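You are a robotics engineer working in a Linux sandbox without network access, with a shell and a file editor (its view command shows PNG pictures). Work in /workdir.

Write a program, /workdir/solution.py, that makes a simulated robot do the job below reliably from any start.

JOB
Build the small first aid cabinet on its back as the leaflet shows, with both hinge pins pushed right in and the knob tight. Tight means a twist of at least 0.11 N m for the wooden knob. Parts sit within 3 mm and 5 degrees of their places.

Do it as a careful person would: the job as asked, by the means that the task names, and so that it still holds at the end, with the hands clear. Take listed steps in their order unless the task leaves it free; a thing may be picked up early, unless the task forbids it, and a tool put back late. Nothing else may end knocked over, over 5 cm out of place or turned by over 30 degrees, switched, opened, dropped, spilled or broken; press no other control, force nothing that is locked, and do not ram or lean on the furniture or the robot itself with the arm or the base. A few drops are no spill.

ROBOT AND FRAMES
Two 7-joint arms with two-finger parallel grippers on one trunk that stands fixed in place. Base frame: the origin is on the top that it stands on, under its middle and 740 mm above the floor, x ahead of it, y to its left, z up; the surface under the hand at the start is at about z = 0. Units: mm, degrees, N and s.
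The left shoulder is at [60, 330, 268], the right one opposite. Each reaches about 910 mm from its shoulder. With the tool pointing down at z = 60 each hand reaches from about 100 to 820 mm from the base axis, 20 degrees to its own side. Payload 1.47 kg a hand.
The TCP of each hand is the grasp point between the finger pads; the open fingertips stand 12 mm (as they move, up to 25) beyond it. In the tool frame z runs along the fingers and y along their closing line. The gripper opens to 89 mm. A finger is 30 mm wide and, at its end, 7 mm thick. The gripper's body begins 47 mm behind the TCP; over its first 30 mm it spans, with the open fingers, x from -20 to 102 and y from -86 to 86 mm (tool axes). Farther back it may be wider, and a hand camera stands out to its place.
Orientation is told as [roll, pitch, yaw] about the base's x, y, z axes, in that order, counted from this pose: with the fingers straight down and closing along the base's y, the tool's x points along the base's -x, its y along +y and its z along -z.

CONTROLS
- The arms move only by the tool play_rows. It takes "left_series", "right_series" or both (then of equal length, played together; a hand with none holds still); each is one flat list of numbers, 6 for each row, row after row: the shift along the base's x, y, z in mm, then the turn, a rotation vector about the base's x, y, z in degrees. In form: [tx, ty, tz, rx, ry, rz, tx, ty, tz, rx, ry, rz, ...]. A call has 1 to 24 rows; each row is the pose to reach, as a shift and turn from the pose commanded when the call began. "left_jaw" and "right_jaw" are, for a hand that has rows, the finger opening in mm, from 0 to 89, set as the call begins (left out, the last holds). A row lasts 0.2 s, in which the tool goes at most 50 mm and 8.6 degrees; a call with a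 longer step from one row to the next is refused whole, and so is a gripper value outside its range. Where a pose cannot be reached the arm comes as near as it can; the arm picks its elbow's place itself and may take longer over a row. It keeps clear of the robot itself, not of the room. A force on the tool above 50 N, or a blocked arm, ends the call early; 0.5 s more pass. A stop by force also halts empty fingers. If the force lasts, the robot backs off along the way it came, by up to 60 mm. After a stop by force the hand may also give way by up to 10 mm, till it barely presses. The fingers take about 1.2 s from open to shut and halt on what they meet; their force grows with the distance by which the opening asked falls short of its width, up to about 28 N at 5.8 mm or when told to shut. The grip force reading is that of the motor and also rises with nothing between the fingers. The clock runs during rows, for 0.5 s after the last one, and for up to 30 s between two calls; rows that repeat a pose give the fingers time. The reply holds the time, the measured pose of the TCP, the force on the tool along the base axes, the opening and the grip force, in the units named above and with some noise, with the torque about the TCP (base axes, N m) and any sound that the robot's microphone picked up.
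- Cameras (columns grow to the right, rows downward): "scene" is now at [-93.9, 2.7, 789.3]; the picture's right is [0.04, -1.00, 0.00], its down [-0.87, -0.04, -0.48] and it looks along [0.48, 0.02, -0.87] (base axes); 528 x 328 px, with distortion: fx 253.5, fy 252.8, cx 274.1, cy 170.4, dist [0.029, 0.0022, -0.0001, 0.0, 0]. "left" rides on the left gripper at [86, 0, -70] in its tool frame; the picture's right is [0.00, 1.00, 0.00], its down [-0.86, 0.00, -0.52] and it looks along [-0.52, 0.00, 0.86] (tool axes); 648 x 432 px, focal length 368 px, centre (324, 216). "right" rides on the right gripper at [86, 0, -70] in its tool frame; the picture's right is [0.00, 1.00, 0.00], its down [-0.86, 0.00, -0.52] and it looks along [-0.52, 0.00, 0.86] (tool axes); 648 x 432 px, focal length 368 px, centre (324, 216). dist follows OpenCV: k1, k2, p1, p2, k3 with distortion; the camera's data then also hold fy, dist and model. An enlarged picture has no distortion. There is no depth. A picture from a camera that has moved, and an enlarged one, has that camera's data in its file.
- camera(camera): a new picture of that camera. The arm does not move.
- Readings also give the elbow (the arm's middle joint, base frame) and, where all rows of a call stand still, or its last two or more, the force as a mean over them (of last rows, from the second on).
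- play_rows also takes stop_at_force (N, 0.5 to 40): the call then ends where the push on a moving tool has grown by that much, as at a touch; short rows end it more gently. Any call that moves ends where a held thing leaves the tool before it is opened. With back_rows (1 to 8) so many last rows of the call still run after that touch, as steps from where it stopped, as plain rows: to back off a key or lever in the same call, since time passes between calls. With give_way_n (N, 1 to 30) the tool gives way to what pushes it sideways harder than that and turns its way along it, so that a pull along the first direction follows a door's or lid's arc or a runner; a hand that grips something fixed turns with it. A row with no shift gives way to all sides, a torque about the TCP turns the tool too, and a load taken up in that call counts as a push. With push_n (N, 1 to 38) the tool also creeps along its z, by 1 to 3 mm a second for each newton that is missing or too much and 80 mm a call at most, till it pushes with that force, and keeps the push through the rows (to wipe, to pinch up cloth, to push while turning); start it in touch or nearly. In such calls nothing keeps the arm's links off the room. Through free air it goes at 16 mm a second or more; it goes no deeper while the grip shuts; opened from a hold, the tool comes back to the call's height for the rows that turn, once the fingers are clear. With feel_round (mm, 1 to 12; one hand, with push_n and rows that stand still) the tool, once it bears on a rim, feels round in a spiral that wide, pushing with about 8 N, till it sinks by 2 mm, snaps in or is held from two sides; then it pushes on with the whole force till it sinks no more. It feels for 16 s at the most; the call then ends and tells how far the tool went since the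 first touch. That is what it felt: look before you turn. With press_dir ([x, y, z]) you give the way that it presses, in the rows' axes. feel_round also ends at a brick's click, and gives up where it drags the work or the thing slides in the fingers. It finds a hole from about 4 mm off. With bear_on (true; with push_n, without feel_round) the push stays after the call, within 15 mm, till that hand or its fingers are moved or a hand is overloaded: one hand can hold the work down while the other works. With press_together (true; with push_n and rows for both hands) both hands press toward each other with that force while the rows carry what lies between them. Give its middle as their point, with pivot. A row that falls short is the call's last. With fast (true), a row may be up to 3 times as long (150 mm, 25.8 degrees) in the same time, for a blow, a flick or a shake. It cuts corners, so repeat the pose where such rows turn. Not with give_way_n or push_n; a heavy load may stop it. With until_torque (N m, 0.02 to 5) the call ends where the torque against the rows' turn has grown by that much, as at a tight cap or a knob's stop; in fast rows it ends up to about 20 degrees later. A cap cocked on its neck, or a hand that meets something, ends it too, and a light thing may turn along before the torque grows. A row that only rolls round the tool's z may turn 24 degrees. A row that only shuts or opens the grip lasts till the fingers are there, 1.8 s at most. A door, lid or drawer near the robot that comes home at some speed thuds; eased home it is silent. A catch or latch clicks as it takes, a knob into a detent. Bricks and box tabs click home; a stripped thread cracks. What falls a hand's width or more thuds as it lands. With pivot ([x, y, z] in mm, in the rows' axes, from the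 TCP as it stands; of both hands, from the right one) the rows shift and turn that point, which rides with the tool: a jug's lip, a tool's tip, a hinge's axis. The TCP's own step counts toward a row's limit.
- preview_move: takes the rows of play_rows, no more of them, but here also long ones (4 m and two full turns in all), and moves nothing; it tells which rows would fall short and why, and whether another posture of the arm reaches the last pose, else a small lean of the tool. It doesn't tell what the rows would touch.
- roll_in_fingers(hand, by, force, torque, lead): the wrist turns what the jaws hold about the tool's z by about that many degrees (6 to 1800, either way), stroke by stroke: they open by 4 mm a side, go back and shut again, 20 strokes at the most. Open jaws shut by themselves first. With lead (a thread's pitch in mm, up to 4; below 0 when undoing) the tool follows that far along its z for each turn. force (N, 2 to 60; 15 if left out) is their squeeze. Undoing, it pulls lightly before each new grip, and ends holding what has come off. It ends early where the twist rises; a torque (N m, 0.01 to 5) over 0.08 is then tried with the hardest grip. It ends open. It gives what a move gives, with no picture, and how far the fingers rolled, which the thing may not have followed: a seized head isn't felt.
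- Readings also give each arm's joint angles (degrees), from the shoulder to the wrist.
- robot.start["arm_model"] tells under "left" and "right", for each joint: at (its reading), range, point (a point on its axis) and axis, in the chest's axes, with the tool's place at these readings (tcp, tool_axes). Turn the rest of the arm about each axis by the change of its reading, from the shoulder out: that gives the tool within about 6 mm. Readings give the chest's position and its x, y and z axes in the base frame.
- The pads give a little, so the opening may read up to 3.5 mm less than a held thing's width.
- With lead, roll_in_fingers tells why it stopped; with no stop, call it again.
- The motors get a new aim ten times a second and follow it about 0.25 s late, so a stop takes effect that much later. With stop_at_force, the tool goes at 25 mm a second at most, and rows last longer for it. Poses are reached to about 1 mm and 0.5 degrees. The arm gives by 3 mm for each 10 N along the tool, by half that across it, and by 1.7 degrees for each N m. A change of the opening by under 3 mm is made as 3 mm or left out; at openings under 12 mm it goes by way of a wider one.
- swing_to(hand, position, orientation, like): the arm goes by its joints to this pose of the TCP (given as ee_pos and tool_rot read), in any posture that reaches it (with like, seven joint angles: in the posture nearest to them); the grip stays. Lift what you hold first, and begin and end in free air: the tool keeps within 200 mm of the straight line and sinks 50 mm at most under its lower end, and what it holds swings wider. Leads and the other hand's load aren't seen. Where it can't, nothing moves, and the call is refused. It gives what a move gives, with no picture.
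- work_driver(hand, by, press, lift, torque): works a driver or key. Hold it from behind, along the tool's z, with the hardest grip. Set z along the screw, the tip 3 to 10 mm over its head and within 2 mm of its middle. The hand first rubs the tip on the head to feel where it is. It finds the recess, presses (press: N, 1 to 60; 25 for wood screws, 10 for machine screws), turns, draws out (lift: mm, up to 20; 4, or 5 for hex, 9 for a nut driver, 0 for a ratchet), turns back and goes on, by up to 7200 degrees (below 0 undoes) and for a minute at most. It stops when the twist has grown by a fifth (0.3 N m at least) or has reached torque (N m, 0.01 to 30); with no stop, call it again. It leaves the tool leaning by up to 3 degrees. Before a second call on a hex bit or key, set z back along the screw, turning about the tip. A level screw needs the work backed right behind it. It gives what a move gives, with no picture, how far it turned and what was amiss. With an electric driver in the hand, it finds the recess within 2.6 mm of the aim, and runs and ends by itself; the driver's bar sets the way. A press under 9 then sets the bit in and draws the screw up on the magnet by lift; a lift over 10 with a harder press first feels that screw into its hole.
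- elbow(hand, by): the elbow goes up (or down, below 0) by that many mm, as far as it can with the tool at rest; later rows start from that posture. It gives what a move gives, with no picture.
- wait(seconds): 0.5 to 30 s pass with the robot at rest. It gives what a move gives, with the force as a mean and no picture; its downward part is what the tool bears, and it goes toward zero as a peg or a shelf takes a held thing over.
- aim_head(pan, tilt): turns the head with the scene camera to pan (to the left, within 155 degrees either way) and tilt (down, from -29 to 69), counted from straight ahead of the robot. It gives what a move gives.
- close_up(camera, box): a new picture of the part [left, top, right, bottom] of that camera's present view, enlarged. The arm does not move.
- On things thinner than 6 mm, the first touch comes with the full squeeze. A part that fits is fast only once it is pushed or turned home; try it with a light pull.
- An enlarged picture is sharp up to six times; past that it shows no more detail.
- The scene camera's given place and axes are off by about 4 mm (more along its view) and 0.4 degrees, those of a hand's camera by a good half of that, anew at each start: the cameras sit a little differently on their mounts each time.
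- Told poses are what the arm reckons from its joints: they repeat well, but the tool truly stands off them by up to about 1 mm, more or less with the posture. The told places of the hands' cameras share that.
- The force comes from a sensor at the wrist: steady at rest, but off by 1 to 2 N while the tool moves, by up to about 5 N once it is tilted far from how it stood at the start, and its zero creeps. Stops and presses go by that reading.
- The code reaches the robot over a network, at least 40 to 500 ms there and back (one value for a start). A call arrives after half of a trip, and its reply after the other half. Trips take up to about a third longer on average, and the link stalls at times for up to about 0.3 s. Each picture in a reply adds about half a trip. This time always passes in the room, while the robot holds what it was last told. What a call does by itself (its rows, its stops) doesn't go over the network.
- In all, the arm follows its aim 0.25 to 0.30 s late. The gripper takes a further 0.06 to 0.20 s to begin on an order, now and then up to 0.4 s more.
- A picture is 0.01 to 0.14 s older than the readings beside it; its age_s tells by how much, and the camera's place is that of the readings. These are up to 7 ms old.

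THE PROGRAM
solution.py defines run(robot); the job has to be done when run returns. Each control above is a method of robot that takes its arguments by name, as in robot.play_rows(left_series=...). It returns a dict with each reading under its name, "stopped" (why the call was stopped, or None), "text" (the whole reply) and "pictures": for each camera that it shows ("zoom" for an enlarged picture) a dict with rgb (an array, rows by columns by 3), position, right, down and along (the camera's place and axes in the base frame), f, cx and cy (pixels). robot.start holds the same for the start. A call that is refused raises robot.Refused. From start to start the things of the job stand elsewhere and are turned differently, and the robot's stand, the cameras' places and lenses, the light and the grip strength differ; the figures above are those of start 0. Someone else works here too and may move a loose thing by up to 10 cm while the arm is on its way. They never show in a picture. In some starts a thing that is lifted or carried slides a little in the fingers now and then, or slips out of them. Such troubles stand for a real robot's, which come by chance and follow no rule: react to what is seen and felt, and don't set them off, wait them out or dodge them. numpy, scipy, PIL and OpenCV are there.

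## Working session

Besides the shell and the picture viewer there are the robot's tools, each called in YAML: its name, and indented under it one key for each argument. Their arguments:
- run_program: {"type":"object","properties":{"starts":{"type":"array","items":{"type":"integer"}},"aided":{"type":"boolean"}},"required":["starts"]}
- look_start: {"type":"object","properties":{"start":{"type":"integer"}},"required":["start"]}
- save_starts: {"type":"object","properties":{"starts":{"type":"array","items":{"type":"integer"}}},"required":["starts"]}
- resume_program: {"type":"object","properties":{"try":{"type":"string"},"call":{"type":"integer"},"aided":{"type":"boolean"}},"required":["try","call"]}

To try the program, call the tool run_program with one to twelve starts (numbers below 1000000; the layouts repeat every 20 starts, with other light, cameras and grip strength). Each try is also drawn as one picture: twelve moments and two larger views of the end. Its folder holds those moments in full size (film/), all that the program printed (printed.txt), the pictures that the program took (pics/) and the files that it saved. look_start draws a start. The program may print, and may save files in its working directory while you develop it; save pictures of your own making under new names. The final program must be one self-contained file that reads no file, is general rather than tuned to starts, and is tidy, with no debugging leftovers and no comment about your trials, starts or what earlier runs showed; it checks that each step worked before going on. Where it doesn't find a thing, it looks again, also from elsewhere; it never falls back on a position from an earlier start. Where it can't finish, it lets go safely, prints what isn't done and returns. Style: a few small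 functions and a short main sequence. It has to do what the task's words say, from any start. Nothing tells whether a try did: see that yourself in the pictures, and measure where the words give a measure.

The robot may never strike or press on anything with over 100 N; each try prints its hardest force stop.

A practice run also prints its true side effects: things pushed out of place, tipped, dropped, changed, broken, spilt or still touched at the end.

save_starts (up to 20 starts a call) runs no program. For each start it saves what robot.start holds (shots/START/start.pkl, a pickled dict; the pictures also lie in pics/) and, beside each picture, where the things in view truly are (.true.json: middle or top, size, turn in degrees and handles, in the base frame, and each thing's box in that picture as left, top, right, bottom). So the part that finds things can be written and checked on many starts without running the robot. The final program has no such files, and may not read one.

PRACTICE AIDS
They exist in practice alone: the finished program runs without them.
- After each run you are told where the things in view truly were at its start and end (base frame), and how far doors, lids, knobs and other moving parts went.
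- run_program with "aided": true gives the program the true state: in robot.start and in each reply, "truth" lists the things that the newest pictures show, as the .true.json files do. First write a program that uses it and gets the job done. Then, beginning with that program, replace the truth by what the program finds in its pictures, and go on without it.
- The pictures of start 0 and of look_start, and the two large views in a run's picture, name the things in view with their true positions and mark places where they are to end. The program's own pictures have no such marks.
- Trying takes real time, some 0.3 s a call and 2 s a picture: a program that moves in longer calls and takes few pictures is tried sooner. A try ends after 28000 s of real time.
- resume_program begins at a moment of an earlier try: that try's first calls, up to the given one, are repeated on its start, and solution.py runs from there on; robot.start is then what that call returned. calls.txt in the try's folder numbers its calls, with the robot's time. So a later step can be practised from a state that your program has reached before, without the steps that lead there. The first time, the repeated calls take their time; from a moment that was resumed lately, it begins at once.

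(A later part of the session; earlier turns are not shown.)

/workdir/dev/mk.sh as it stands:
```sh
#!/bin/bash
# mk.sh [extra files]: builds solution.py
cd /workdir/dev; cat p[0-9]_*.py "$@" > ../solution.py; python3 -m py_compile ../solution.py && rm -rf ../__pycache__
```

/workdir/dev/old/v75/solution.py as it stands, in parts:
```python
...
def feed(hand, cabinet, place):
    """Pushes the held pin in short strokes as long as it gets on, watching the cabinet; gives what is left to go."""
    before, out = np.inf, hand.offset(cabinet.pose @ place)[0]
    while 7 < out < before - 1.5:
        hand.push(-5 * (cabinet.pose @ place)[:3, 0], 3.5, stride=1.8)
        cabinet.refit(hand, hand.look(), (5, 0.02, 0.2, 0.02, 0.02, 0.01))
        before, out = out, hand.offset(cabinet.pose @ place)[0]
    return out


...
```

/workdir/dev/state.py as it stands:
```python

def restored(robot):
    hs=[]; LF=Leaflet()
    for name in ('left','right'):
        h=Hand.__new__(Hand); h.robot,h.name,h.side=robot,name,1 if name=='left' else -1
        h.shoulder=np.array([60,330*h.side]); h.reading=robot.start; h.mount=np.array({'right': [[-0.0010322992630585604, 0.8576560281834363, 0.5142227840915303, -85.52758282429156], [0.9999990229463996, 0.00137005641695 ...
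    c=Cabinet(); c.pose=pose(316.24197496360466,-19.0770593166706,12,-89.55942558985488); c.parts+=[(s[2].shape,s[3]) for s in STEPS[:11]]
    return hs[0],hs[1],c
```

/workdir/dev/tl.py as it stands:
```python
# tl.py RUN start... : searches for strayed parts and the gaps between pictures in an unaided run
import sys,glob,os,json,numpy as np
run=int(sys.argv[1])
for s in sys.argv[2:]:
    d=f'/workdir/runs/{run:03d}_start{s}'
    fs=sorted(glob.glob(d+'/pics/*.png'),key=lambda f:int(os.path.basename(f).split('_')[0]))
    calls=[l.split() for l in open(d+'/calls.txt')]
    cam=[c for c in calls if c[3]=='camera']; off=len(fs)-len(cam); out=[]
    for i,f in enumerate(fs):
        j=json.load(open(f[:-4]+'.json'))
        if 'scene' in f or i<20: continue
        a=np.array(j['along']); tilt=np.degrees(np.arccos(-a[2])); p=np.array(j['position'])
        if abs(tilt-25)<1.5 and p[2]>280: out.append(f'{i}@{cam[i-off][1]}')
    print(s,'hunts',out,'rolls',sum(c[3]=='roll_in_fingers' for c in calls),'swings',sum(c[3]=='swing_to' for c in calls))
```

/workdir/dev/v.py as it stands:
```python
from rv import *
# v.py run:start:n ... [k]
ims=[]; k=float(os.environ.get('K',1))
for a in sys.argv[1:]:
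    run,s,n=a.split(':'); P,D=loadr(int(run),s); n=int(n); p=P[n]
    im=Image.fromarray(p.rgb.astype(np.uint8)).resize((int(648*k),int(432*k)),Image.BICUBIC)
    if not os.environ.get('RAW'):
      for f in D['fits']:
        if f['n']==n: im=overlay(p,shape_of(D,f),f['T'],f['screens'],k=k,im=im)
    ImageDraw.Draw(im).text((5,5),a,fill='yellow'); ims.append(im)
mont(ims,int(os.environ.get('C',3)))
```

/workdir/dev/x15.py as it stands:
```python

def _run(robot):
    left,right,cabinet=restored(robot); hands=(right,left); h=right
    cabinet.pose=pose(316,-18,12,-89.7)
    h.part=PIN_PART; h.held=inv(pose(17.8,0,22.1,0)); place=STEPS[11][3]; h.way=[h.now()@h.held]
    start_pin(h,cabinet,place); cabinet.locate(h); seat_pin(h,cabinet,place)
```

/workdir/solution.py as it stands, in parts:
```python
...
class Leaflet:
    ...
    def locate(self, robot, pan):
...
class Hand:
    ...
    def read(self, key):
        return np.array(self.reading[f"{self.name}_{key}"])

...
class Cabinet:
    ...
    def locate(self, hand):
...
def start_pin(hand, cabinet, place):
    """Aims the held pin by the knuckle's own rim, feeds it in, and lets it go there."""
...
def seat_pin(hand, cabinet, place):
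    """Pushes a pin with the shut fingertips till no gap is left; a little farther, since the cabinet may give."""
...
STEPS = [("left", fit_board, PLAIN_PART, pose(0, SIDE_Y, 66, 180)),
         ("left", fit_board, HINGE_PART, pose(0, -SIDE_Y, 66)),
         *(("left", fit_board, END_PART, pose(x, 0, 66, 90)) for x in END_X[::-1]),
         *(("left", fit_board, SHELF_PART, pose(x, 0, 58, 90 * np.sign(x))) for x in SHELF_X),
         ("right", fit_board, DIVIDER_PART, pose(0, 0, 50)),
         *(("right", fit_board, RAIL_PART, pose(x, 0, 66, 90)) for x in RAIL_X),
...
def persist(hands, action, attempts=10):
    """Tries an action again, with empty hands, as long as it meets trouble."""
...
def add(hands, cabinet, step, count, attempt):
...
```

resume_program:
  try: "084_start339"
  call: 670
  aided: true

```text
start 339: the program ran to its end; ended at 1291 s after 72 calls; force stops 0; side effects: none; picture: runs/092_start339/film.png
truly, at the start (base frame, mm): cabinet back panel middle [316.0, -19.0, 6.0], turned -90.0 degrees; hinge side middle [258.0, 239.0, 47.0], turned -172.0 degrees; plain side middle [265.0, 188.0, 41.0], turned -172.0 degrees; end board middle [234.0, 406.0, 46.0], turned -82.0 degrees; grooved shelf middle [246.0, 319.0, 42.0], turned -82.0 degrees; end board middle [240.0, 363.0, 46.0], turned -82.0 degrees; grooved shelf middle [253.0, 275.0, 42.0], turned -82.0 degrees; divider middle [320.0, -449.0, 30.0], turned -5.0 degrees; guard rail middle [99.0, 63.0, 6.0], turned 5.0 degrees; guard rail middle [126.0, -178.0, 6.0], turned 3.0 degrees; guard rail middle [170.0, -52.0, 6.0], turned 9.0 degrees; glazed cabinet door middle [313.0, -276.0, 30.0], turned 179.0 degrees; hinge pin middle [225.0, -440.0, 13.0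], turned -95.0 degrees; wooden knob middle [497.0, -360.0, 15.0], turned -109.0 degrees; leaflet middle [579.0, -30.0, 133.0], turned -90.0 degrees; door rest middle [312.0, -283.0, 9.0], turned -1.0 degrees
truly, at the end (base frame, mm): cabinet back panel middle [315.0, -15.0, 6.0], turned -90.0 degrees; hinge side middle [226.0, -14.0, 46.0], turned -90.0 degrees; plain side middle [399.0, -16.0, 40.0], turned 90.0 degrees; grooved shelf middle [315.0, -57.0, 41.0], turned 90.0 degrees; grooved shelf middle [316.0, 27.0, 41.0], turned -90.0 degrees; divider middle [315.0, -16.0, 37.0], turned 90.0 degrees; guard rail middle [316.0, 85.0, 72.0], turned 89.0 degrees; guard rail middle [316.0, 1.0, 72.0], turned -90.0 degrees; guard rail middle [315.0, -83.0, 72.0], turned -89.0 degrees; glazed cabinet door middle [310.0, -15.0, 90.0], turned -91.0 degrees; hinge pin middle [218.0, -142.0, 84.0], turned -90.0 degrees; door rest middle [312.0, -282.0, 9.0], turned -1.0 degrees; pin block middle [265.0, -444.0, 8.0], turned -95.0 degrees; red knob middle [255.0, 515.0, 16.0], turned -90.0 degrees; short glazing bead middle [365.0, 510.0, 9.0], turned -90.0 degrees; short glazing bead middle [365.0, 555.0, 9.0], turned -90.0 degrees
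1219 GAP 1 pic 6 22.7 shift 1.2 truth 20.5
1238 GAP 1 pic 7 21.2 shift -1.0 truth 19.8
1259 GAP 1 pic 8 20.7 shift -1.2 truth 18.8
1277 GAP 1 pic 9 19.6 shift -0.8 truth 18.4
1291 TROUBLE the pin does not go right in
CRASH Trouble('the pin does not go right in')
end 1290.7 10 pics
```

```bash
cd /workdir/dev; grep -h "stop_at_force': 5" ../runs/092_start339/log.txt | cut -c1-260; python3 - <<'EOF'
s=open('x15.py').read()
s=s.replace("start_pin(h,cabinet,place); cabinet.locate(h); seat_pin(h,cabinet,place)","start_pin(h,cabinet,place); persist(hands, lambda attempt: add(hands, cabinet, STEPS[11], 2, attempt+1), 4)")
open('x15.py','w').write(s)
EOF
./mk.sh devtools.py state.py x15.py; sed -i 's/while 7 < out < before - 1.5/while 25 < out < before - 1.5/' ../solution.py; python3 v.py 92:339:6 92:339:9
```

```text
 1192.4 r n=6  {'stop_at_force': 5} goal [ 219.46 -218.3   105.6     0.     -0.    -89.94] err [-0.6   0.54 -0.3   0.2  -0.2   0.14] F [-0.7 -0.1 -0.1] M [ 0.   -0.1  -0.03] w 11.8 q7 -56.5 
 1228.1 r n=10  {'stop_at_force': 5} goal [ 220.1 -215.8  103.7   -0.1   -0.1  -89.6] err [ 0.2  0.2 -0.2 -0.  -0.1 -0. ] F [-0.9  0.4 -0.2] M [-0.08 -0.11 -0.03] w 0.0 q7 -59.0 
 1230.2 r n=19  {'stop_at_force': 5} goal [ 220.14 -185.3   103.5    -0.1    -0.2   -89.6 ] err [23.4  -0.2   0.22  0.1   0.1   0.  ] F [-0.7  0.1  0. ] M [-0.03 -0.09 -0.03] w 0.0 q7 -57.8 stopped in row 7 (right hand): the force on the tool changed by as muc
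 1248.0 r n=9  {'stop_at_force': 5} goal [ 219.6 -213.2  104.    -0.1   -0.3  -89.8] err [ 0.   0.5  0.2 -0.1 -0.1 -0. ] F [-0.8  0.5  0.1] M [-0.08 -0.11 -0.02] w 0.0 q7 -69.8 
 1249.9 r n=18  {'stop_at_force': 5} goal [ 220.03 -184.    104.2    -0.2    -0.4   -89.8 ] err [23.29 -0.61 -0.56  0.1   0.1   0.  ] F [-0.8 -0.1 -0.2] M [-0.01 -0.1  -0.03] w 0.0 q7 -68.8 stopped in row 6 (right hand): the force on the tool changed by as muc
 1267.6 r n=10  {'stop_at_force': 5} goal [ 219.6 -212.1  105.1    0.1   -0.1  -89.9] err [-0.2 -0.1 -0.4 -0.   0.  -0. ] F [-1.1  0.2 -0.2] M [-0.03 -0.15 -0.02] w 0.0 q7 -65.1 
 1269.5 r n=17  {'stop_at_force': 5} goal [ 219.45 -183.2   104.7     0.1    -0.1   -89.9 ] err [21.8  -0.08 -0.54 -0.    0.   -0.  ] F [-0.8  0.1 -0.2] M [-0.02 -0.11 -0.02] w 0.0 q7 -64.0 stopped in row 6 (right hand): the force on the tool changed by as muc
 1285.6 r n=9  {'stop_at_force': 5} goal [ 218.4 -210.6  103.8   -0.1   -0.1  -90.1] err [-0.3  0.5 -0.4 -0.  -0.   0. ] F [-0.7  0.3  0.1] M [-0.06 -0.08 -0.03] w 0.0 q7 -64.4 
 1289.6 r n=17  {'stop_at_force': 5} goal [ 219.  -182.7  103.4   -0.1   -0.1  -90.1] err [ 1.9  0.   0.4 -0.  -0.   0. ] F [-0.8  0.6  0.4] M [-0.11 -0.11 -0.02] w 0.0 q7 -60.7 stopped in row 17 (right hand): the force on the tool changed by as much as was as
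```

resume_program:
  try: "084_start339"
  call: 670
  aided: true

```text
start 339: the program ran to its end; ended at 1336 s after 103 calls; force stops 0; side effects: none; picture: runs/093_start339/film.png
truly, at the start (base frame, mm): cabinet back panel middle [316.0, -19.0, 6.0], turned -90.0 degrees; hinge side middle [258.0, 239.0, 47.0], turned -172.0 degrees; plain side middle [265.0, 188.0, 41.0], turned -172.0 degrees; end board middle [234.0, 406.0, 46.0], turned -82.0 degrees; grooved shelf middle [246.0, 319.0, 42.0], turned -82.0 degrees; end board middle [240.0, 363.0, 46.0], turned -82.0 degrees; grooved shelf middle [253.0, 275.0, 42.0], turned -82.0 degrees; divider middle [320.0, -449.0, 30.0], turned -5.0 degrees; guard rail middle [99.0, 63.0, 6.0], turned 5.0 degrees; guard rail middle [126.0, -178.0, 6.0], turned 3.0 degrees; guard rail middle [170.0, -52.0, 6.0], turned 9.0 degrees; glazed cabinet door middle [313.0, -276.0, 30.0], turned 179.0 degrees; hinge pin middle [225.0, -440.0, 13.0], turned -95.0 degrees; wooden knob middle [497.0, -360.0, 15.0], turned -109.0 degrees; leaflet middle [579.0, -30.0, 133.0], turned -90.0 degrees; door rest middle [312.0, -283.0, 9.0], turned -1.0 degrees
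truly, at the end (base frame, mm): cabinet back panel middle [315.0, -15.0, 6.0], turned -90.0 degrees; hinge side middle [226.0, -14.0, 46.0], turned -90.0 degrees; plain side middle [399.0, -16.0, 40.0], turned 90.0 degrees; grooved shelf middle [315.0, -57.0, 41.0], turned 90.0 degrees; grooved shelf middle [316.0, 27.0, 41.0], turned -90.0 degrees; divider middle [315.0, -16.0, 37.0], turned 90.0 degrees; guard rail middle [316.0, 85.0, 72.0], turned 89.0 degrees; guard rail middle [316.0, 1.0, 72.0], turned -90.0 degrees; guard rail middle [315.0, -83.0, 72.0], turned -90.0 degrees; glazed cabinet door middle [309.0, -15.0, 90.0], turned -91.0 degrees; hinge pin middle [218.0, -142.0, 84.0], turned -90.0 degrees; door rest middle [312.0, -282.0, 9.0], turned -1.0 degrees; red knob middle [255.0, 515.0, 16.0], turned -90.0 degrees; short glazing bead middle [365.0, 510.0, 9.0], turned -90.0 degrees; short glazing bead middle [365.0, 555.0, 9.0], turned -90.0 degrees; long glazing bead middle [330.0, 600.0, 9.0], turned 0.0 degrees
1229 GAP 1 pic 6 23.3 shift 0.8 truth 21.8
1233 GAP 1 pic 7 23.5 shift 0.1 truth 21.7
1251 GAP 1 pic 8 22.8 shift -1.4 truth 20.6
1270 GAP 1 pic 9 22.3 shift -1.5 truth 20.3
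1288 GAP 1 pic 10 21.4 shift -0.6 truth 19.6
1302 TROUBLE the pin does not go right in
1330 GAP 1 pic 12 0 shift 1.1 truth 0.6
1333 GAP 1 pic 13 0 shift -0.2 truth 0.4
end 1335.8 15 pics
```

```bash
cd /workdir/dev; ./mk.sh; awk 'length>120' ../solution.py; wc ../solution.py; python3 -m pyflakes ../solution.py 2>/dev/null; grep -n "truth\|open(\|pickle\|print(" ../solution.py; mkdir -p old/v76; cp p0_head.py p1_shapes.py p2_vision.py p3_hands.py p4_job.py ../solution.py old/v76/; rm -rf /workdir/__pycache__; cat pins.py
```

```text
 1281  8338 62148 ../solution.py
1277:        print(f"Stopped: {trouble}. Not done: {', '.join(step[2].name for step in to_do) or 'the last check'}.")
1281:        print(f"The hands are not put aside: {trouble}.")
# pins.py RUN start:x,y,yaw ... : the last close view of each pin in an unaided run
from off import *
run=int(sys.argv[1]); ims=[]
for a in sys.argv[2:]:
    s,c=a.split(':'); x,y,yaw=map(float,c.split(',')); C=pose(x,y,12,yaw)
    d=f'/workdir/runs/{run:03d}_start{s}'
    fs=sorted(glob.glob(d+'/pics/*.png'),key=lambda f:int(os.path.basename(f).split('_')[0]))
    for place in (pose(140,-97,72),pose(-140,-97,72,180)):
        for i in range(len(fs)-1,0,-1):
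            j=json.load(open(fs[i][:-4]+'.json')); j['rgb']=np.zeros((432,648,3)); p=Picture(j,camera_pose(j))
            pt=(C@place)[:3,3]; uv=p.project(pt); dist=np.linalg.norm(pt-p.camera[:3,3])
            if dist<235 and 40<uv[0]<608 and 30<uv[1]<300: break
        r=int(32*p.f/dist); u,v=int(uv[0]),int(uv[1])
        im=Image.open(fs[i]).convert('RGB').crop((u-r,v-r,u+r,v+r)).resize((300,300),Image.BICUBIC)
        ImageDraw.Draw(im).text((4,4),f'{s} pic {i}/{len(fs)} d {dist:.0f}',fill='cyan'); ims.append(im)
mont(ims,int(os.environ.get('C',5)))
```

run_program:
  starts: [340,341,342,343,344,345,346,347,348,349,357,359]

```text
start 340: the program ran to its end; ended at 2013 s after 982 calls; force stops 0; side effects: none; picture: runs/094_start340/film.png
truly, at the start (base frame, mm): cabinet back panel middle [387.0, 39.0, 6.0], turned -91.0 degrees; hinge side middle [363.0, 278.0, 47.0], turned -169.0 degrees; plain side middle [372.0, 228.0, 41.0], turned -169.0 degrees; end board middle [331.0, 444.0, 46.0], turned -79.0 degrees; grooved shelf middle [348.0, 358.0, 42.0], turned -79.0 degrees; end board middle [339.0, 401.0, 46.0], turned -79.0 degrees; grooved shelf middle [356.0, 314.0, 42.0], turned -79.0 degrees; divider middle [341.0, -396.0, 30.0], turned 6.0 degrees; guard rail middle [178.0, 117.0, 6.0], turned -2.0 degrees; guard rail middle [135.0, -24.0, 6.0], turned -3.0 degrees; guard rail middle [265.0, 73.0, 6.0], turned -1.0 degrees; glazed cabinet door middle [360.0, -238.0, 30.0], turned 180.0 degrees; hinge pin middle [202.0, -409.0, 13.0], turned -84.0 degrees; hinge pin middle [247.0, -405.0, 13.0], turned -84.0 degrees; wooden knob middle [587.0, -291.0, 15.0], turned -122.0 degrees; board stand middle [352.0, 336.0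, 15.0], turned -79.0 degrees
truly, at the end (base frame, mm): cabinet back panel middle [386.0, 39.0, 6.0], turned -91.0 degrees; hinge side middle [296.0, 41.0, 46.0], turned -91.0 degrees; plain side middle [470.0, 37.0, 40.0], turned 89.0 degrees; end board middle [384.0, -87.0, 45.0], turned -91.0 degrees; grooved shelf middle [386.0, -3.0, 41.0], turned 89.0 degrees; end board middle [390.0, 165.0, 45.0], turned -91.0 degrees; grooved shelf middle [388.0, 81.0, 41.0], turned -91.0 degrees; divider middle [387.0, 39.0, 37.0], turned 89.0 degrees; guard rail middle [388.0, 55.0, 72.0], turned 89.0 degrees; guard rail middle [390.0, 139.0, 72.0], turned -91.0 degrees; guard rail middle [385.0, -29.0, 72.0], turned 89.0 degrees; glazed cabinet door middle [379.0, 39.0, 90.0], turned -91.0 degrees; wooden knob middle [457.0, 38.0, 105.0], turned -27.0 degrees; red knob middle [305.0, 565.0, 16.0], turned -90.0 degrees; pin block middle [287.0, -401.0, 8.0], turned -84.0 degrees; short glazing bead middle [415.0, 560.0, 9.0], turned -90.0 degrees

start 341: the program ran to its end; ended at 1755 s after 954 calls; force stops 0; side effects: none; picture: runs/094_start341/film.png
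truly, at the start (base frame, mm): cabinet back panel middle [404.0, -43.0, 6.0], turned -89.0 degrees; hinge side middle [305.0, 206.0, 47.0], turned 166.0 degrees; plain side middle [293.0, 157.0, 41.0], turned 166.0 degrees; end board middle [346.0, 370.0, 46.0], turned -104.0 degrees; grooved shelf middle [325.0, 285.0, 42.0], turned -104.0 degrees; end board middle [336.0, 327.0, 46.0], turned -104.0 degrees; grooved shelf middle [314.0, 242.0, 42.0], turned -104.0 degrees; divider middle [329.0, -496.0, 30.0], turned 13.0 degrees; guard rail middle [149.0, 13.0, 6.0], turned -9.0 degrees; guard rail middle [154.0, -185.0, 6.0], turned -1.0 degrees; guard rail middle [263.0, -50.0, 6.0], turned 12.0 degrees; glazed cabinet door middle [367.0, -316.0, 30.0], turned -178.0 degrees; hinge pin middle [236.0, -517.0, 13.0], turned -77.0 degrees; wooden knob middle [495.0, -521.0, 15.0], turned -89.0 degrees; door rest middle [367.0, -323.0, 9.0], turned 2.0 degrees; leaflet middle [629.0, -80.0, 133.0], turned -90.0 degrees
truly, at the end (base frame, mm): cabinet back panel middle [404.0, -44.0, 6.0], turned -89.0 degrees; hinge side middle [314.0, -45.0, 46.0], turned -89.0 degrees; plain side middle [487.0, -42.0, 40.0], turned 91.0 degrees; end board middle [405.0, -170.0, 45.0], turned -89.0 degrees; grooved shelf middle [404.0, -86.0, 41.0], turned 91.0 degrees; end board middle [402.0, 83.0, 45.0], turned -89.0 degrees; grooved shelf middle [403.0, -1.0, 41.0], turned -89.0 degrees; divider middle [404.0, -44.0, 37.0], turned 90.0 degrees; guard rail middle [403.0, 56.0, 72.0], turned 91.0 degrees; guard rail middle [404.0, -28.0, 72.0], turned -89.0 degrees; guard rail middle [405.0, -112.0, 72.0], turned -89.0 degrees; glazed cabinet door middle [397.0, -45.0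, 90.0], turned -89.0 degrees; wooden knob middle [475.0, -43.0, 105.0], turned 162.0 degrees; red knob middle [305.0, 465.0, 16.0], turned -90.0 degrees; pin block middle [274.0, -508.0, 8.0], turned -77.0 degrees; long glazing bead middle [380.0, 550.0, 9.0], turned 0.0 degrees

start 342: the program ran to its end; ended at 1568 s after 842 calls; force stops 0; side effects: none; picture: runs/094_start342/film.png
truly, at the start (base frame, mm): cabinet back panel middle [400.0, 5.0, 6.0], turned -96.0 degrees; hinge side middle [321.0, 252.0, 47.0], turned -176.0 degrees; plain side middle [324.0, 201.0, 41.0], turned -176.0 degrees; end board middle [310.0, 421.0, 46.0], turned -86.0 degrees; grooved shelf middle [316.0, 333.0, 42.0], turned -86.0 degrees; end board middle [313.0, 377.0, 46.0], turned -86.0 degrees; grooved shelf middle [318.0, 289.0, 42.0], turned -86.0 degrees; divider middle [286.0, -448.0, 30.0], turned 21.0 degrees; guard rail middle [160.0, 69.0, 6.0], turned 13.0 degrees; guard rail middle [177.0, -116.0, 6.0], turned -21.0 degrees; guard rail middle [233.0, 75.0, 6.0], turned -3.0 degrees; glazed cabinet door middle [371.0, -275.0, 30.0], turned 179.0 degrees; wooden knob middle [385.0, -442.0, 15.0], turned -107.0 degrees; board stand middle [317.0, 311.0, 15.0], turned -86.0 degrees; door rest middle [371.0, -282.0, 9.0], turned -1.0 degrees; leaflet middle [632.0, -15.0, 133.0], turned -90.0 degrees
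truly, at the end (base frame, mm): cabinet back panel middle [400.0, 5.0, 6.0], turned -96.0 degrees; hinge side middle [310.0, 14.0, 46.0], turned -96.0 degrees; plain side middle [483.0, -3.0, 40.0], turned 84.0 degrees; end board middle [387.0, -120.0, 45.0], turned -96.0 degrees; grooved shelf middle [395.0, -37.0, 41.0], turned 84.0 degrees; end board middle [413.0, 130.0, 45.0], turned -96.0 degrees; grooved shelf middle [404.0, 47.0, 41.0], turned -96.0 degrees; divider middle [399.0, 5.0, 37.0], turned 84.0 degrees; guard rail middle [411.0, 104.0, 72.0], turned 84.0 degrees; guard rail middle [402.0, 21.0, 72.0], turned -96.0 degrees; guard rail middle [393.0, -62.0, 72.0], turned 84.0 degrees; glazed cabinet door middle [393.0, 6.0, 90.0], turned -96.0 degrees; wooden knob middle [470.0, -2.0, 105.0], turned -23.0 degrees; red knob middle [305.0, 515.0, 16.0], turned -90.0 degrees; pin block middle [235.0, -467.0, 8.0], turned -69.0 degrees; short glazing bead middle [415.0, 510.0, 9.0], turned -90.0 degrees

start 343: the program ran to its end; ended at 1592 s after 867 calls; force stops 0; side effects: none; picture: runs/094_start343/film.png
truly, at the start (base frame, mm): cabinet back panel middle [373.0, 38.0, 6.0], turned -94.0 degrees; hinge side middle [284.0, 301.0, 47.0], turned 169.0 degrees; plain side middle [275.0, 251.0, 41.0], turned 169.0 degrees; end board middle [315.0, 468.0, 46.0], turned -101.0 degrees; grooved shelf middle [299.0, 381.0, 42.0], turned -101.0 degrees; end board middle [307.0, 424.0, 46.0], turned -101.0 degrees; grooved shelf middle [291.0, 338.0, 42.0], turned -101.0 degrees; divider middle [361.0, -428.0, 30.0], turned 5.0 degrees; guard rail middle [144.0, 46.0, 6.0], turned 16.0 degrees; guard rail middle [200.0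, -75.0, 6.0], turned 0.0 degrees; guard rail middle [239.0, -36.0, 6.0], turned 3.0 degrees; glazed cabinet door middle [367.0, -247.0, 30.0], turned -176.0 degrees; wooden knob middle [505.0, -426.0, 15.0], turned -114.0 degrees; board stand middle [295.0, 360.0, 15.0], turned -101.0 degrees; leaflet middle [626.0, 76.0, 133.0], turned -91.0 degrees; door rest middle [368.0, -254.0, 9.0], turned 4.0 degrees
truly, at the end (base frame, mm): cabinet back panel middle [373.0, 39.0, 6.0], turned -94.0 degrees; hinge side middle [283.0, 46.0, 46.0], turned -94.0 degrees; plain side middle [456.0, 33.0, 40.0], turned 86.0 degrees; end board middle [364.0, -87.0, 45.0], turned -94.0 degrees; grooved shelf middle [370.0, -3.0, 41.0], turned 86.0 degrees; end board middle [383.0, 165.0, 45.0], turned -94.0 degrees; grooved shelf middle [377.0, 81.0, 41.0], turned -94.0 degrees; divider middle [374.0, 39.0, 37.0], turned 86.0 degrees; guard rail middle [381.0, 139.0, 72.0], turned 86.0 degrees; guard rail middle [375.0, 55.0, 72.0], turned -94.0 degrees; guard rail middle [369.0, -28.0, 72.0], turned -94.0 degrees; glazed cabinet door middle [365.0, 40.0, 90.0], turned -94.0 degrees; wooden knob middle [443.0, 34.0, 105.0], turned 160.0 degrees; red knob middle [305.0, 565.0, 16.0], turned -90.0 degrees; pin block middle [306.0, -433.0, 8.0], turned -86.0 degrees; short glazing bead middle [415.0, 560.0, 9.0], turned -90.0 degrees

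start 344: the program ran to its end; ended at 1542 s after 865 calls; force stops 0; side effects: none; picture: runs/094_start344/film.png
truly, at the start (base frame, mm): cabinet back panel middle [381.0, -75.0, 6.0], turned -92.0 degrees; hinge side middle [295.0, 208.0, 47.0], turned 163.0 degrees; plain side middle [280.0, 160.0, 41.0], turned 163.0 degrees; end board middle [345.0, 370.0, 46.0], turned -107.0 degrees; grooved shelf middle [319.0, 286.0, 42.0], turned -107.0 degrees; end board middle [332.0, 328.0, 46.0], turned -107.0 degrees; grooved shelf middle [306.0, 244.0, 42.0], turned -107.0 degrees; divider middle [303.0, -513.0, 30.0], turned -3.0 degrees; guard rail middle [145.0, -48.0, 6.0], turned -9.0 degrees; guard rail middle [188.0, -230.0, 6.0], turned -2.0 degrees; guard rail middle [224.0, -59.0, 6.0], turned -1.0 degrees; glazed cabinet door middle [367.0, -344.0, 30.0], turned -179.0 degrees; wooden knob middle [593.0, -488.0, 15.0], turned -67.0 degrees; board stand middle [312.0, 265.0, 15.0], turned -107.0 degrees; door rest middle [367.0, -350.0, 9.0], turned 1.0 degrees; leaflet middle [629.0, -80.0, 133.0], turned -90.0 degrees
truly, at the end (base frame, mm): cabinet back panel middle [381.0, -75.0, 6.0], turned -92.0 degrees; hinge side middle [291.0, -73.0, 46.0], turned -92.0 degrees; plain side middle [465.0, -78.0, 40.0], turned 88.0 degrees; end board middle [378.0, -201.0, 45.0], turned -92.0 degrees; grooved shelf middle [380.0, -117.0, 41.0], turned 88.0 degrees; end board middle [385.0, 51.0, 45.0], turned -92.0 degrees; grooved shelf middle [383.0, -33.0, 41.0], turned -92.0 degrees; divider middle [382.0, -75.0, 37.0], turned 88.0 degrees; guard rail middle [385.0, 25.0, 72.0], turned -91.0 degrees; guard rail middle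 [382.0, -59.0, 72.0], turned -92.0 degrees; guard rail middle [380.0, -143.0, 72.0], turned -91.0 degrees; glazed cabinet door middle [375.0, -76.0, 90.0], turned -92.0 degrees; wooden knob middle [453.0, -78.0, 105.0], turned 25.0 degrees; red knob middle [305.0, 465.0, 16.0], turned -90.0 degrees; pin block middle [248.0, -511.0, 8.0], turned -93.0 degrees; long glazing bead middle [380.0, 550.0, 9.0], turned 0.0 degrees

start 345: the program ran to its end; ended at 1672 s after 849 calls; force stops 0; side effects: none; picture: runs/094_start345/film.png
truly, at the start (base frame, mm): cabinet back panel middle [384.0, -8.0, 6.0], turned -90.0 degrees; hinge side middle [356.0, 246.0, 47.0], turned 179.0 degrees; plain side middle [355.0, 196.0, 41.0], turned 179.0 degrees; end board middle [360.0, 416.0, 46.0], turned -91.0 degrees; grooved shelf middle [358.0, 328.0, 42.0], turned -91.0 degrees; end board middle [359.0, 372.0, 46.0], turned -91.0 degrees; grooved shelf middle [357.0, 284.0, 42.0], turned -91.0 degrees; divider middle [360.0, -489.0, 30.0], turned -13.0 degrees; guard rail middle [150.0, -1.0, 6.0], turned 7.0 degrees; guard rail middle [200.0, -125.0, 6.0], turned 0.0 degrees; guard rail middle [244.0, -39.0, 6.0], turned 7.0 degrees; glazed cabinet door middle [362.0, -272.0, 30.0], turned -180.0 degrees; hinge pin middle [267.0, -467.0, 13.0], turned -103.0 degrees; wooden knob middle [503.0, -420.0, 15.0], turned -102.0 degrees; board stand middle [357.0, 306.0, 15.0], turned -91.0 degrees; leaflet middle [627.0, -32.0, 133.0], turned -90.0 degrees
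truly, at the end (base frame, mm): cabinet back panel middle [384.0, -7.0, 6.0], turned -90.0 degrees; hinge side middle [294.0, -8.0, 46.0], turned -90.0 degrees; plain side middle [467.0, -7.0, 40.0], turned 90.0 degrees; end board middle [384.0, -134.0, 45.0], turned -90.0 degrees; grooved shelf middle [384.0, -50.0, 41.0], turned 90.0 degrees; end board middle [383.0, 119.0, 45.0], turned -90.0 degrees; grooved shelf middle [384.0, 35.0, 41.0], turned -90.0 degrees; divider middle [384.0, -7.0, 37.0], turned 90.0 degrees; guard rail middle [383.0, 92.0, 72.0], turned -90.0 degrees; guard rail middle [383.0, 9.0, 72.0], turned -90.0 degrees; guard rail middle [384.0, -75.0, 72.0], turned -90.0 degrees; glazed cabinet door middle [377.0, -8.0, 90.0], turned -89.0 degrees; wooden knob middle [455.0, -7.0, 105.0], turned -9.0 degrees; red knob middle [305.0, 515.0, 16.0], turned -90.0 degrees; pin block middle [306.0, -476.0, 8.0], turned -103.0 degrees; short glazing bead middle [415.0, 510.0, 9.0], turned -90.0 degrees

start 346: the program ran to its end; ended at 1982 s after 981 calls; force stops 0; side effects: none; picture: runs/094_start346/film.png
truly, at the start (base frame, mm): cabinet back panel middle [399.0, 52.0, 6.0], turned -81.0 degrees; hinge side middle [398.0, 303.0, 47.0], turned -180.0 degrees; plain side middle [398.0, 252.0, 41.0], turned -180.0 degrees; end board middle [396.0, 472.0, 46.0], turned -90.0 degrees; grooved shelf middle [397.0, 384.0, 42.0], turned -90.0 degrees; end board middle [397.0, 428.0, 46.0], turned -90.0 degrees; grooved shelf middle [397.0, 340.0, 42.0], turned -90.0 degrees; divider middle [355.0, -398.0, 30.0], turned 13.0 degrees; guard rail middle [176.0, 169.0, 6.0], turned 11.0 degrees; guard rail middle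 [186.0, -141.0, 6.0], turned -4.0 degrees; guard rail middle [222.0, -31.0, 6.0], turned 1.0 degrees; glazed cabinet door middle [374.0, -242.0, 30.0], turned -178.0 degrees; hinge pin middle [218.0, -429.0, 13.0], turned -77.0 degrees; hinge pin middle [262.0, -419.0, 13.0], turned -77.0 degrees; wooden knob middle [486.0, -386.0, 15.0], turned -99.0 degrees; door rest middle [375.0, -249.0, 9.0], turned 2.0 degrees
truly, at the end (base frame, mm): cabinet back panel middle [399.0, 52.0, 6.0], turned -81.0 degrees; hinge side middle [310.0, 37.0, 46.0], turned -81.0 degrees; plain side middle [481.0, 66.0, 40.0], turned 99.0 degrees; end board middle [419.0, -72.0, 45.0], turned -81.0 degrees; grooved shelf middle [405.0, 11.0, 41.0], turned 99.0 degrees; end board middle [378.0, 176.0, 45.0], turned -81.0 degrees; grooved shelf middle [392.0, 94.0, 41.0], turned -80.0 degrees; divider middle [399.0, 52.0, 37.0], turned 99.0 degrees; guard rail middle [397.0, 68.0, 72.0], turned 99.0 degrees; guard rail middle [383.0, 151.0, 72.0], turned -80.0 degrees; guard rail middle [411.0, -15.0, 72.0], turned -80.0 degrees; glazed cabinet door middle [392.0, 50.0, 90.0], turned -81.0 degrees; hinge pin middle [324.0, -90.0, 84.0], turned -80.0 degrees; hinge pin middle [283.0, 163.0, 84.0], turned 98.0 degrees; wooden knob middle [468.0, 63.0, 105.0], turned 6.0 degrees; red knob middle [305.0, 565.0, 16.0], turned -90.0 degrees

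start 347: the program ran to its end; ended at 2024 s after 1123 calls; force stops 0; side effects: none; picture: runs/094_start347/film.png
truly, at the start (base frame, mm): cabinet back panel middle [394.0, 38.0, 6.0], turned -86.0 degrees; hinge side middle [363.0, 300.0, 47.0], turned -166.0 degrees; plain side middle [375.0, 251.0, 41.0], turned -166.0 degrees; end board middle [322.0, 464.0, 46.0], turned -76.0 degrees; grooved shelf middle [343.0, 379.0, 42.0], turned -76.0 degrees; end board middle [333.0, 422.0, 46.0], turned -76.0 degrees; grooved shelf middle [354.0, 336.0, 42.0], turned -76.0 degrees; divider middle [350.0, -406.0, 30.0], turned 3.0 degrees; guard rail middle [189.0, 130.0, 6.0], turned 5.0 degrees; guard rail middle [158.0, -83.0, 6.0], turned 17.0 degrees; guard rail middle [231.0, 46.0, 6.0], turned 5.0 degrees; glazed cabinet door middle [360.0, -238.0, 30.0], turned 180.0 degrees; hinge pin middle [211.0, -413.0, 13.0], turned -87.0 degrees; hinge pin middle [255.0, -411.0, 13.0], turned -87.0 degrees; wooden knob middle [575.0, -392.0, 15.0], turned -127.0 degrees; board stand middle [349.0, 358.0, 15.0], turned -76.0 degrees
truly, at the end (base frame, mm): cabinet back panel middle [393.0, 53.0, 6.0], turned -90.0 degrees; hinge side middle [303.0, 54.0, 46.0], turned -90.0 degrees; plain side middle [477.0, 52.0, 40.0], turned 90.0 degrees; end board middle [393.0, -73.0, 45.0], turned -90.0 degrees; grooved shelf middle [393.0, 11.0, 41.0], turned 90.0 degrees; end board middle [394.0, 179.0, 45.0], turned -90.0 degrees; grooved shelf middle [394.0, 95.0, 41.0], turned -90.0 degrees; divider middle [393.0, 53.0, 37.0], turned 90.0 degrees; guard rail middle [394.0, 69.0, 72.0], turned 90.0 degrees; guard rail middle [394.0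, 153.0, 72.0], turned -90.0 degrees; guard rail middle [394.0, -15.0, 72.0], turned 90.0 degrees; glazed cabinet door middle [387.0, 53.0, 90.0], turned -90.0 degrees; hinge pin middle [296.0, -75.0, 84.0], turned -91.0 degrees; hinge pin middle [297.0, 182.0, 84.0], turned 90.0 degrees; wooden knob middle [464.0, 53.0, 105.0], turned 152.0 degrees; red knob middle [305.0, 565.0, 16.0], turned -90.0 degrees

start 348: the program ran to its end; ended at 1700 s after 894 calls; force stops 0; side effects: none; picture: runs/094_start348/film.png
truly, at the start (base frame, mm): cabinet back panel middle [372.0, 38.0, 6.0], turned -90.0 degrees; hinge side middle [354.0, 293.0, 47.0], turned -166.0 degrees; plain side middle [367.0, 243.0, 41.0], turned -166.0 degrees; end board middle [313.0, 457.0, 46.0], turned -76.0 degrees; grooved shelf middle [334.0, 371.0, 42.0], turned -76.0 degrees; end board middle [324.0, 414.0, 46.0], turned -76.0 degrees; grooved shelf middle [345.0, 329.0, 42.0], turned -76.0 degrees; divider middle [374.0, -434.0, 30.0], turned 0.0 degrees; guard rail middle [131.0, 41.0, 6.0], turned 18.0 degrees; guard rail middle [191.0, -95.0, 6.0], turned 6.0 degrees; guard rail middle [211.0, 90.0, 6.0], turned -7.0 degrees; glazed cabinet door middle [365.0, -249.0, 30.0], turned 177.0 degrees; hinge pin middle [234.0, -434.0, 13.0], turned -90.0 degrees; hinge pin middle [279.0, -434.0, 13.0], turned -90.0 degrees; wooden knob middle [547.0, -395.0, 15.0], turned -52.0 degrees; board stand middle [340.0, 350.0, 15.0], turned -76.0 degrees
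truly, at the end (base frame, mm): cabinet back panel middle [371.0, 39.0, 6.0], turned -90.0 degrees; hinge side middle [281.0, 38.0, 46.0], turned -90.0 degrees; plain side middle [455.0, 40.0, 40.0], turned 90.0 degrees; end board middle [372.0, -87.0, 45.0], turned -90.0 degrees; grooved shelf middle [371.0, -3.0, 41.0], turned 90.0 degrees; end board middle [371.0, 165.0, 45.0], turned -90.0 degrees; grooved shelf middle [371.0, 81.0, 41.0], turned -90.0 degrees; divider middle [371.0, 39.0, 37.0], turned 90.0 degrees; guard rail middle [372.0, 139.0, 72.0], turned 91.0 degrees; guard rail middle [372.0, 55.0, 72.0], turned -90.0 degrees; guard rail middle [372.0, -29.0, 72.0], turned 90.0 degrees; glazed cabinet door middle [364.0, 38.0, 90.0], turned -90.0 degrees; hinge pin middle [274.0, 167.0, 84.0], turned 89.0 degrees; wooden knob middle [442.0, 39.0, 105.0], turned -133.0 degrees; red knob middle [305.0, 565.0, 16.0], turned -90.0 degrees; pin block middle [319.0, -434.0, 8.0], turned -90.0 degrees

start 349: the program ran to its end; ended at 2044 s after 1076 calls; force stops 0; side effects: none; picture: runs/094_start349/film.png
truly, at the start (base frame, mm): cabinet back panel middle [367.0, 45.0, 6.0], turned -88.0 degrees; hinge side middle [339.0, 307.0, 47.0], turned 168.0 degrees; plain side middle [328.0, 257.0, 41.0], turned 168.0 degrees; end board middle [373.0, 472.0, 46.0], turned -102.0 degrees; grooved shelf middle [355.0, 386.0, 42.0], turned -102.0 degrees; end board middle [364.0, 429.0, 46.0], turned -102.0 degrees; grooved shelf middle [346.0, 343.0, 42.0], turned -102.0 degrees; divider middle [367.0, -418.0, 30.0], turned -13.0 degrees; guard rail middle [141.0, 31.0, 6.0], turned 10.0 degrees; guard rail middle [193.0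, -109.0, 6.0], turned 2.0 degrees; guard rail middle [239.0, 28.0, 6.0], turned 4.0 degrees; glazed cabinet door middle [360.0, -238.0, 30.0], turned 180.0 degrees; hinge pin middle [231.0, -387.0, 13.0], turned -103.0 degrees; hinge pin middle [274.0, -397.0, 13.0], turned -103.0 degrees; wooden knob middle [496.0, -375.0, 15.0], turned -109.0 degrees; board stand middle [351.0, 365.0, 15.0], turned -102.0 degrees
truly, at the end (base frame, mm): cabinet back panel middle [366.0, 47.0, 6.0], turned -88.0 degrees; hinge side middle [276.0, 45.0, 46.0], turned -88.0 degrees; plain side middle [450.0, 50.0, 40.0], turned 92.0 degrees; end board middle [370.0, -79.0, 45.0], turned -88.0 degrees; grooved shelf middle [368.0, 5.0, 41.0], turned 92.0 degrees; end board middle [363.0, 173.0, 45.0], turned -88.0 degrees; grooved shelf middle [365.0, 89.0, 41.0], turned -88.0 degrees; divider middle [366.0, 47.0, 37.0], turned 92.0 degrees; guard rail middle [364.0, 147.0, 72.0], turned 92.0 degrees; guard rail middle [367.0, 63.0, 72.0], turned -88.0 degrees; guard rail middle [369.0, -21.0, 72.0], turned 92.0 degrees; glazed cabinet door middle [359.0, 47.0, 90.0], turned -88.0 degrees; hinge pin middle [266.0, 173.0, 84.0], turned 90.0 degrees; hinge pin middle [273.0, -83.0, 84.0], turned -88.0 degrees; wooden knob middle [437.0, 49.0, 105.0], turned 170.0 degrees; red knob middle [305.0, 565.0, 16.0], turned -90.0 degrees

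start 357: the program ran to its end; ended at 1663 s after 894 calls; force stops 0; side effects: none; picture: runs/094_start357/film.png
truly, at the start (base frame, mm): cabinet back panel middle [385.0, -55.0, 6.0], turned -93.0 degrees; hinge side middle [273.0, 192.0, 47.0], turned 170.0 degrees; plain side middle [264.0, 142.0, 41.0], turned 170.0 degrees; end board middle [302.0, 358.0, 46.0], turned -100.0 degrees; grooved shelf middle [287.0, 272.0, 42.0], turned -100.0 degrees; end board middle [295.0, 315.0, 46.0], turned -100.0 degrees; grooved shelf middle [280.0, 228.0, 42.0], turned -100.0 degrees; divider middle [261.0, -555.0, 30.0], turned -35.0 degrees; guard rail middle [141.0, -16.0, 6.0], turned -15.0 degrees; guard rail middle [174.0, -205.0, 6.0], turned -9.0 degrees; guard rail middle [218.0, -15.0, 6.0], turned 7.0 degrees; glazed cabinet door middle [366.0, -323.0, 30.0], turned -179.0 degrees; wooden knob middle [514.0, -501.0, 15.0], turned -74.0 degrees; door rest middle [366.0, -329.0, 9.0], turned 1.0 degrees; leaflet middle [624.0, -84.0, 133.0], turned -89.0 degrees; board stand middle [283.0, 250.0, 15.0], turned -100.0 degrees
truly, at the end (base frame, mm): cabinet back panel middle [384.0, -54.0, 6.0], turned -93.0 degrees; hinge side middle [295.0, -50.0, 46.0], turned -93.0 degrees; plain side middle [468.0, -58.0, 40.0], turned 87.0 degrees; end board middle [378.0, -180.0, 45.0], turned -93.0 degrees; grooved shelf middle [383.0, -96.0, 41.0], turned 87.0 degrees; end board middle [392.0, 72.0, 45.0], turned -93.0 degrees; grooved shelf middle [387.0, -12.0, 41.0], turned -93.0 degrees; divider middle [385.0, -54.0, 37.0], turned 87.0 degrees; guard rail middle [390.0, 45.0, 72.0], turned -93.0 degrees; guard rail middle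 [385.0, -38.0, 72.0], turned -93.0 degrees; guard rail middle [381.0, -122.0, 72.0], turned -93.0 degrees; glazed cabinet door middle [377.0, -55.0, 90.0], turned -93.0 degrees; wooden knob middle [455.0, -59.0, 105.0], turned 21.0 degrees; red knob middle [305.0, 465.0, 16.0], turned -90.0 degrees; long glazing bead middle [380.0, 550.0, 9.0], turned 0.0 degrees; pin block middle [216.0, -523.0, 8.0], turned -125.0 degrees

start 359: the program ran to its end; ended at 1817 s after 962 calls; force stops 0; side effects: none; picture: runs/094_start359/film.png
truly, at the start (base frame, mm): cabinet back panel middle [316.0, -19.0, 6.0], turned -90.0 degrees; hinge side middle [258.0, 239.0, 47.0], turned -172.0 degrees; plain side middle [265.0, 188.0, 41.0], turned -172.0 degrees; end board middle [234.0, 406.0, 46.0], turned -82.0 degrees; grooved shelf middle [246.0, 319.0, 42.0], turned -82.0 degrees; end board middle [240.0, 363.0, 46.0], turned -82.0 degrees; grooved shelf middle [253.0, 275.0, 42.0], turned -82.0 degrees; divider middle [320.0, -449.0, 30.0], turned -5.0 degrees; guard rail middle [99.0, 63.0, 6.0], turned 5.0 degrees; guard rail middle [126.0, -178.0, 6.0], turned 3.0 degrees; guard rail middle [170.0, -52.0, 6.0], turned 9.0 degrees; glazed cabinet door middle [313.0, -276.0, 30.0], turned 179.0 degrees; hinge pin middle [225.0, -440.0, 13.0], turned -95.0 degrees; wooden knob middle [497.0, -360.0, 15.0], turned -109.0 degrees; leaflet middle [579.0, -30.0, 133.0], turned -90.0 degrees; door rest middle [312.0, -283.0, 9.0], turned -1.0 degrees
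truly, at the end (base frame, mm): cabinet back panel middle [315.0, -18.0, 6.0], turned -89.0 degrees; hinge side middle [225.0, -19.0, 46.0], turned -90.0 degrees; plain side middle [398.0, -17.0, 40.0], turned 91.0 degrees; end board middle [317.0, -144.0, 45.0], turned -89.0 degrees; grooved shelf middle [316.0, -60.0, 41.0], turned 91.0 degrees; end board middle [314.0, 108.0, 45.0], turned -89.0 degrees; grooved shelf middle [315.0, 24.0, 41.0], turned -89.0 degrees; divider middle [315.0, -18.0, 37.0], turned 90.0 degrees; guard rail middle [315.0, 81.0, 72.0], turned 91.0 degrees; guard rail middle [316.0, -2.0, 72.0], turned -89.0 degrees; guard rail middle [317.0, -86.0, 72.0], turned -89.0 degrees; glazed cabinet door middle [309.0, -18.0, 90.0], turned -90.0 degrees; hinge pin middle [218.0, 109.0, 84.0], turned 92.0 degrees; hinge pin middle [220.0, -148.0, 84.0], turned -90.0 degrees; wooden knob middle [387.0, -17.0, 105.0], turned 171.0 degrees; red knob middle [255.0, 515.0, 16.0], turned -90.0 degrees
```

```bash
cd /workdir/dev; C=6 python3 pins.py 94 340:386,39,-91 341:404,-44,-89 342:400,5,-96 343:373,39,-94 344:381,-75,-92 345:384,-7,-90 346:399,52,-81 347:393,53,-90 348:371,39,-90 349:366,47,-88 357:384,-54,-93 359:315,-18,-89; cmp /workdir/solution.py old/v76/solution.py && echo same; ls /workdir
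```

```text
same
dev
pics
runs
shots
solution.py
start0
tab.py
```

```bash
cd /workdir/dev; python3 tl.py 94 340 341 342 343 344 345 346 347 348 349 357 359 2>&1 | cut -c1-400 | head -80
```

```text
340 hunts ['112@1041.6', '113@1049.4'] rolls 3 swings 10
341 hunts ['116@919.6', '117@925.1', '156@1402.0', '157@1406.6', '160@1488.0', '161@1492.6'] rolls 3 swings 10
342 hunts [] rolls 3 swings 11
343 hunts ['115@910.5', '116@917.4'] rolls 3 swings 8
344 hunts [] rolls 3 swings 6
345 hunts ['111@949.1', '112@956.9'] rolls 3 swings 11
346 hunts ['102@858.5', '103@865.3'] rolls 3 swings 10
347 hunts ['121@1073.7', '122@1079.7'] rolls 3 swings 16
348 hunts [] rolls 3 swings 11
349 hunts ['106@921.4', '107@926.3', '108@934.6', '133@1258.8', '134@1266.4'] rolls 3 swings 16
357 hunts ['113@885.6', '114@891.1'] rolls 3 swings 11
359 hunts ['117@1048.3', '118@1053.2'] rolls 3 swings 11
```

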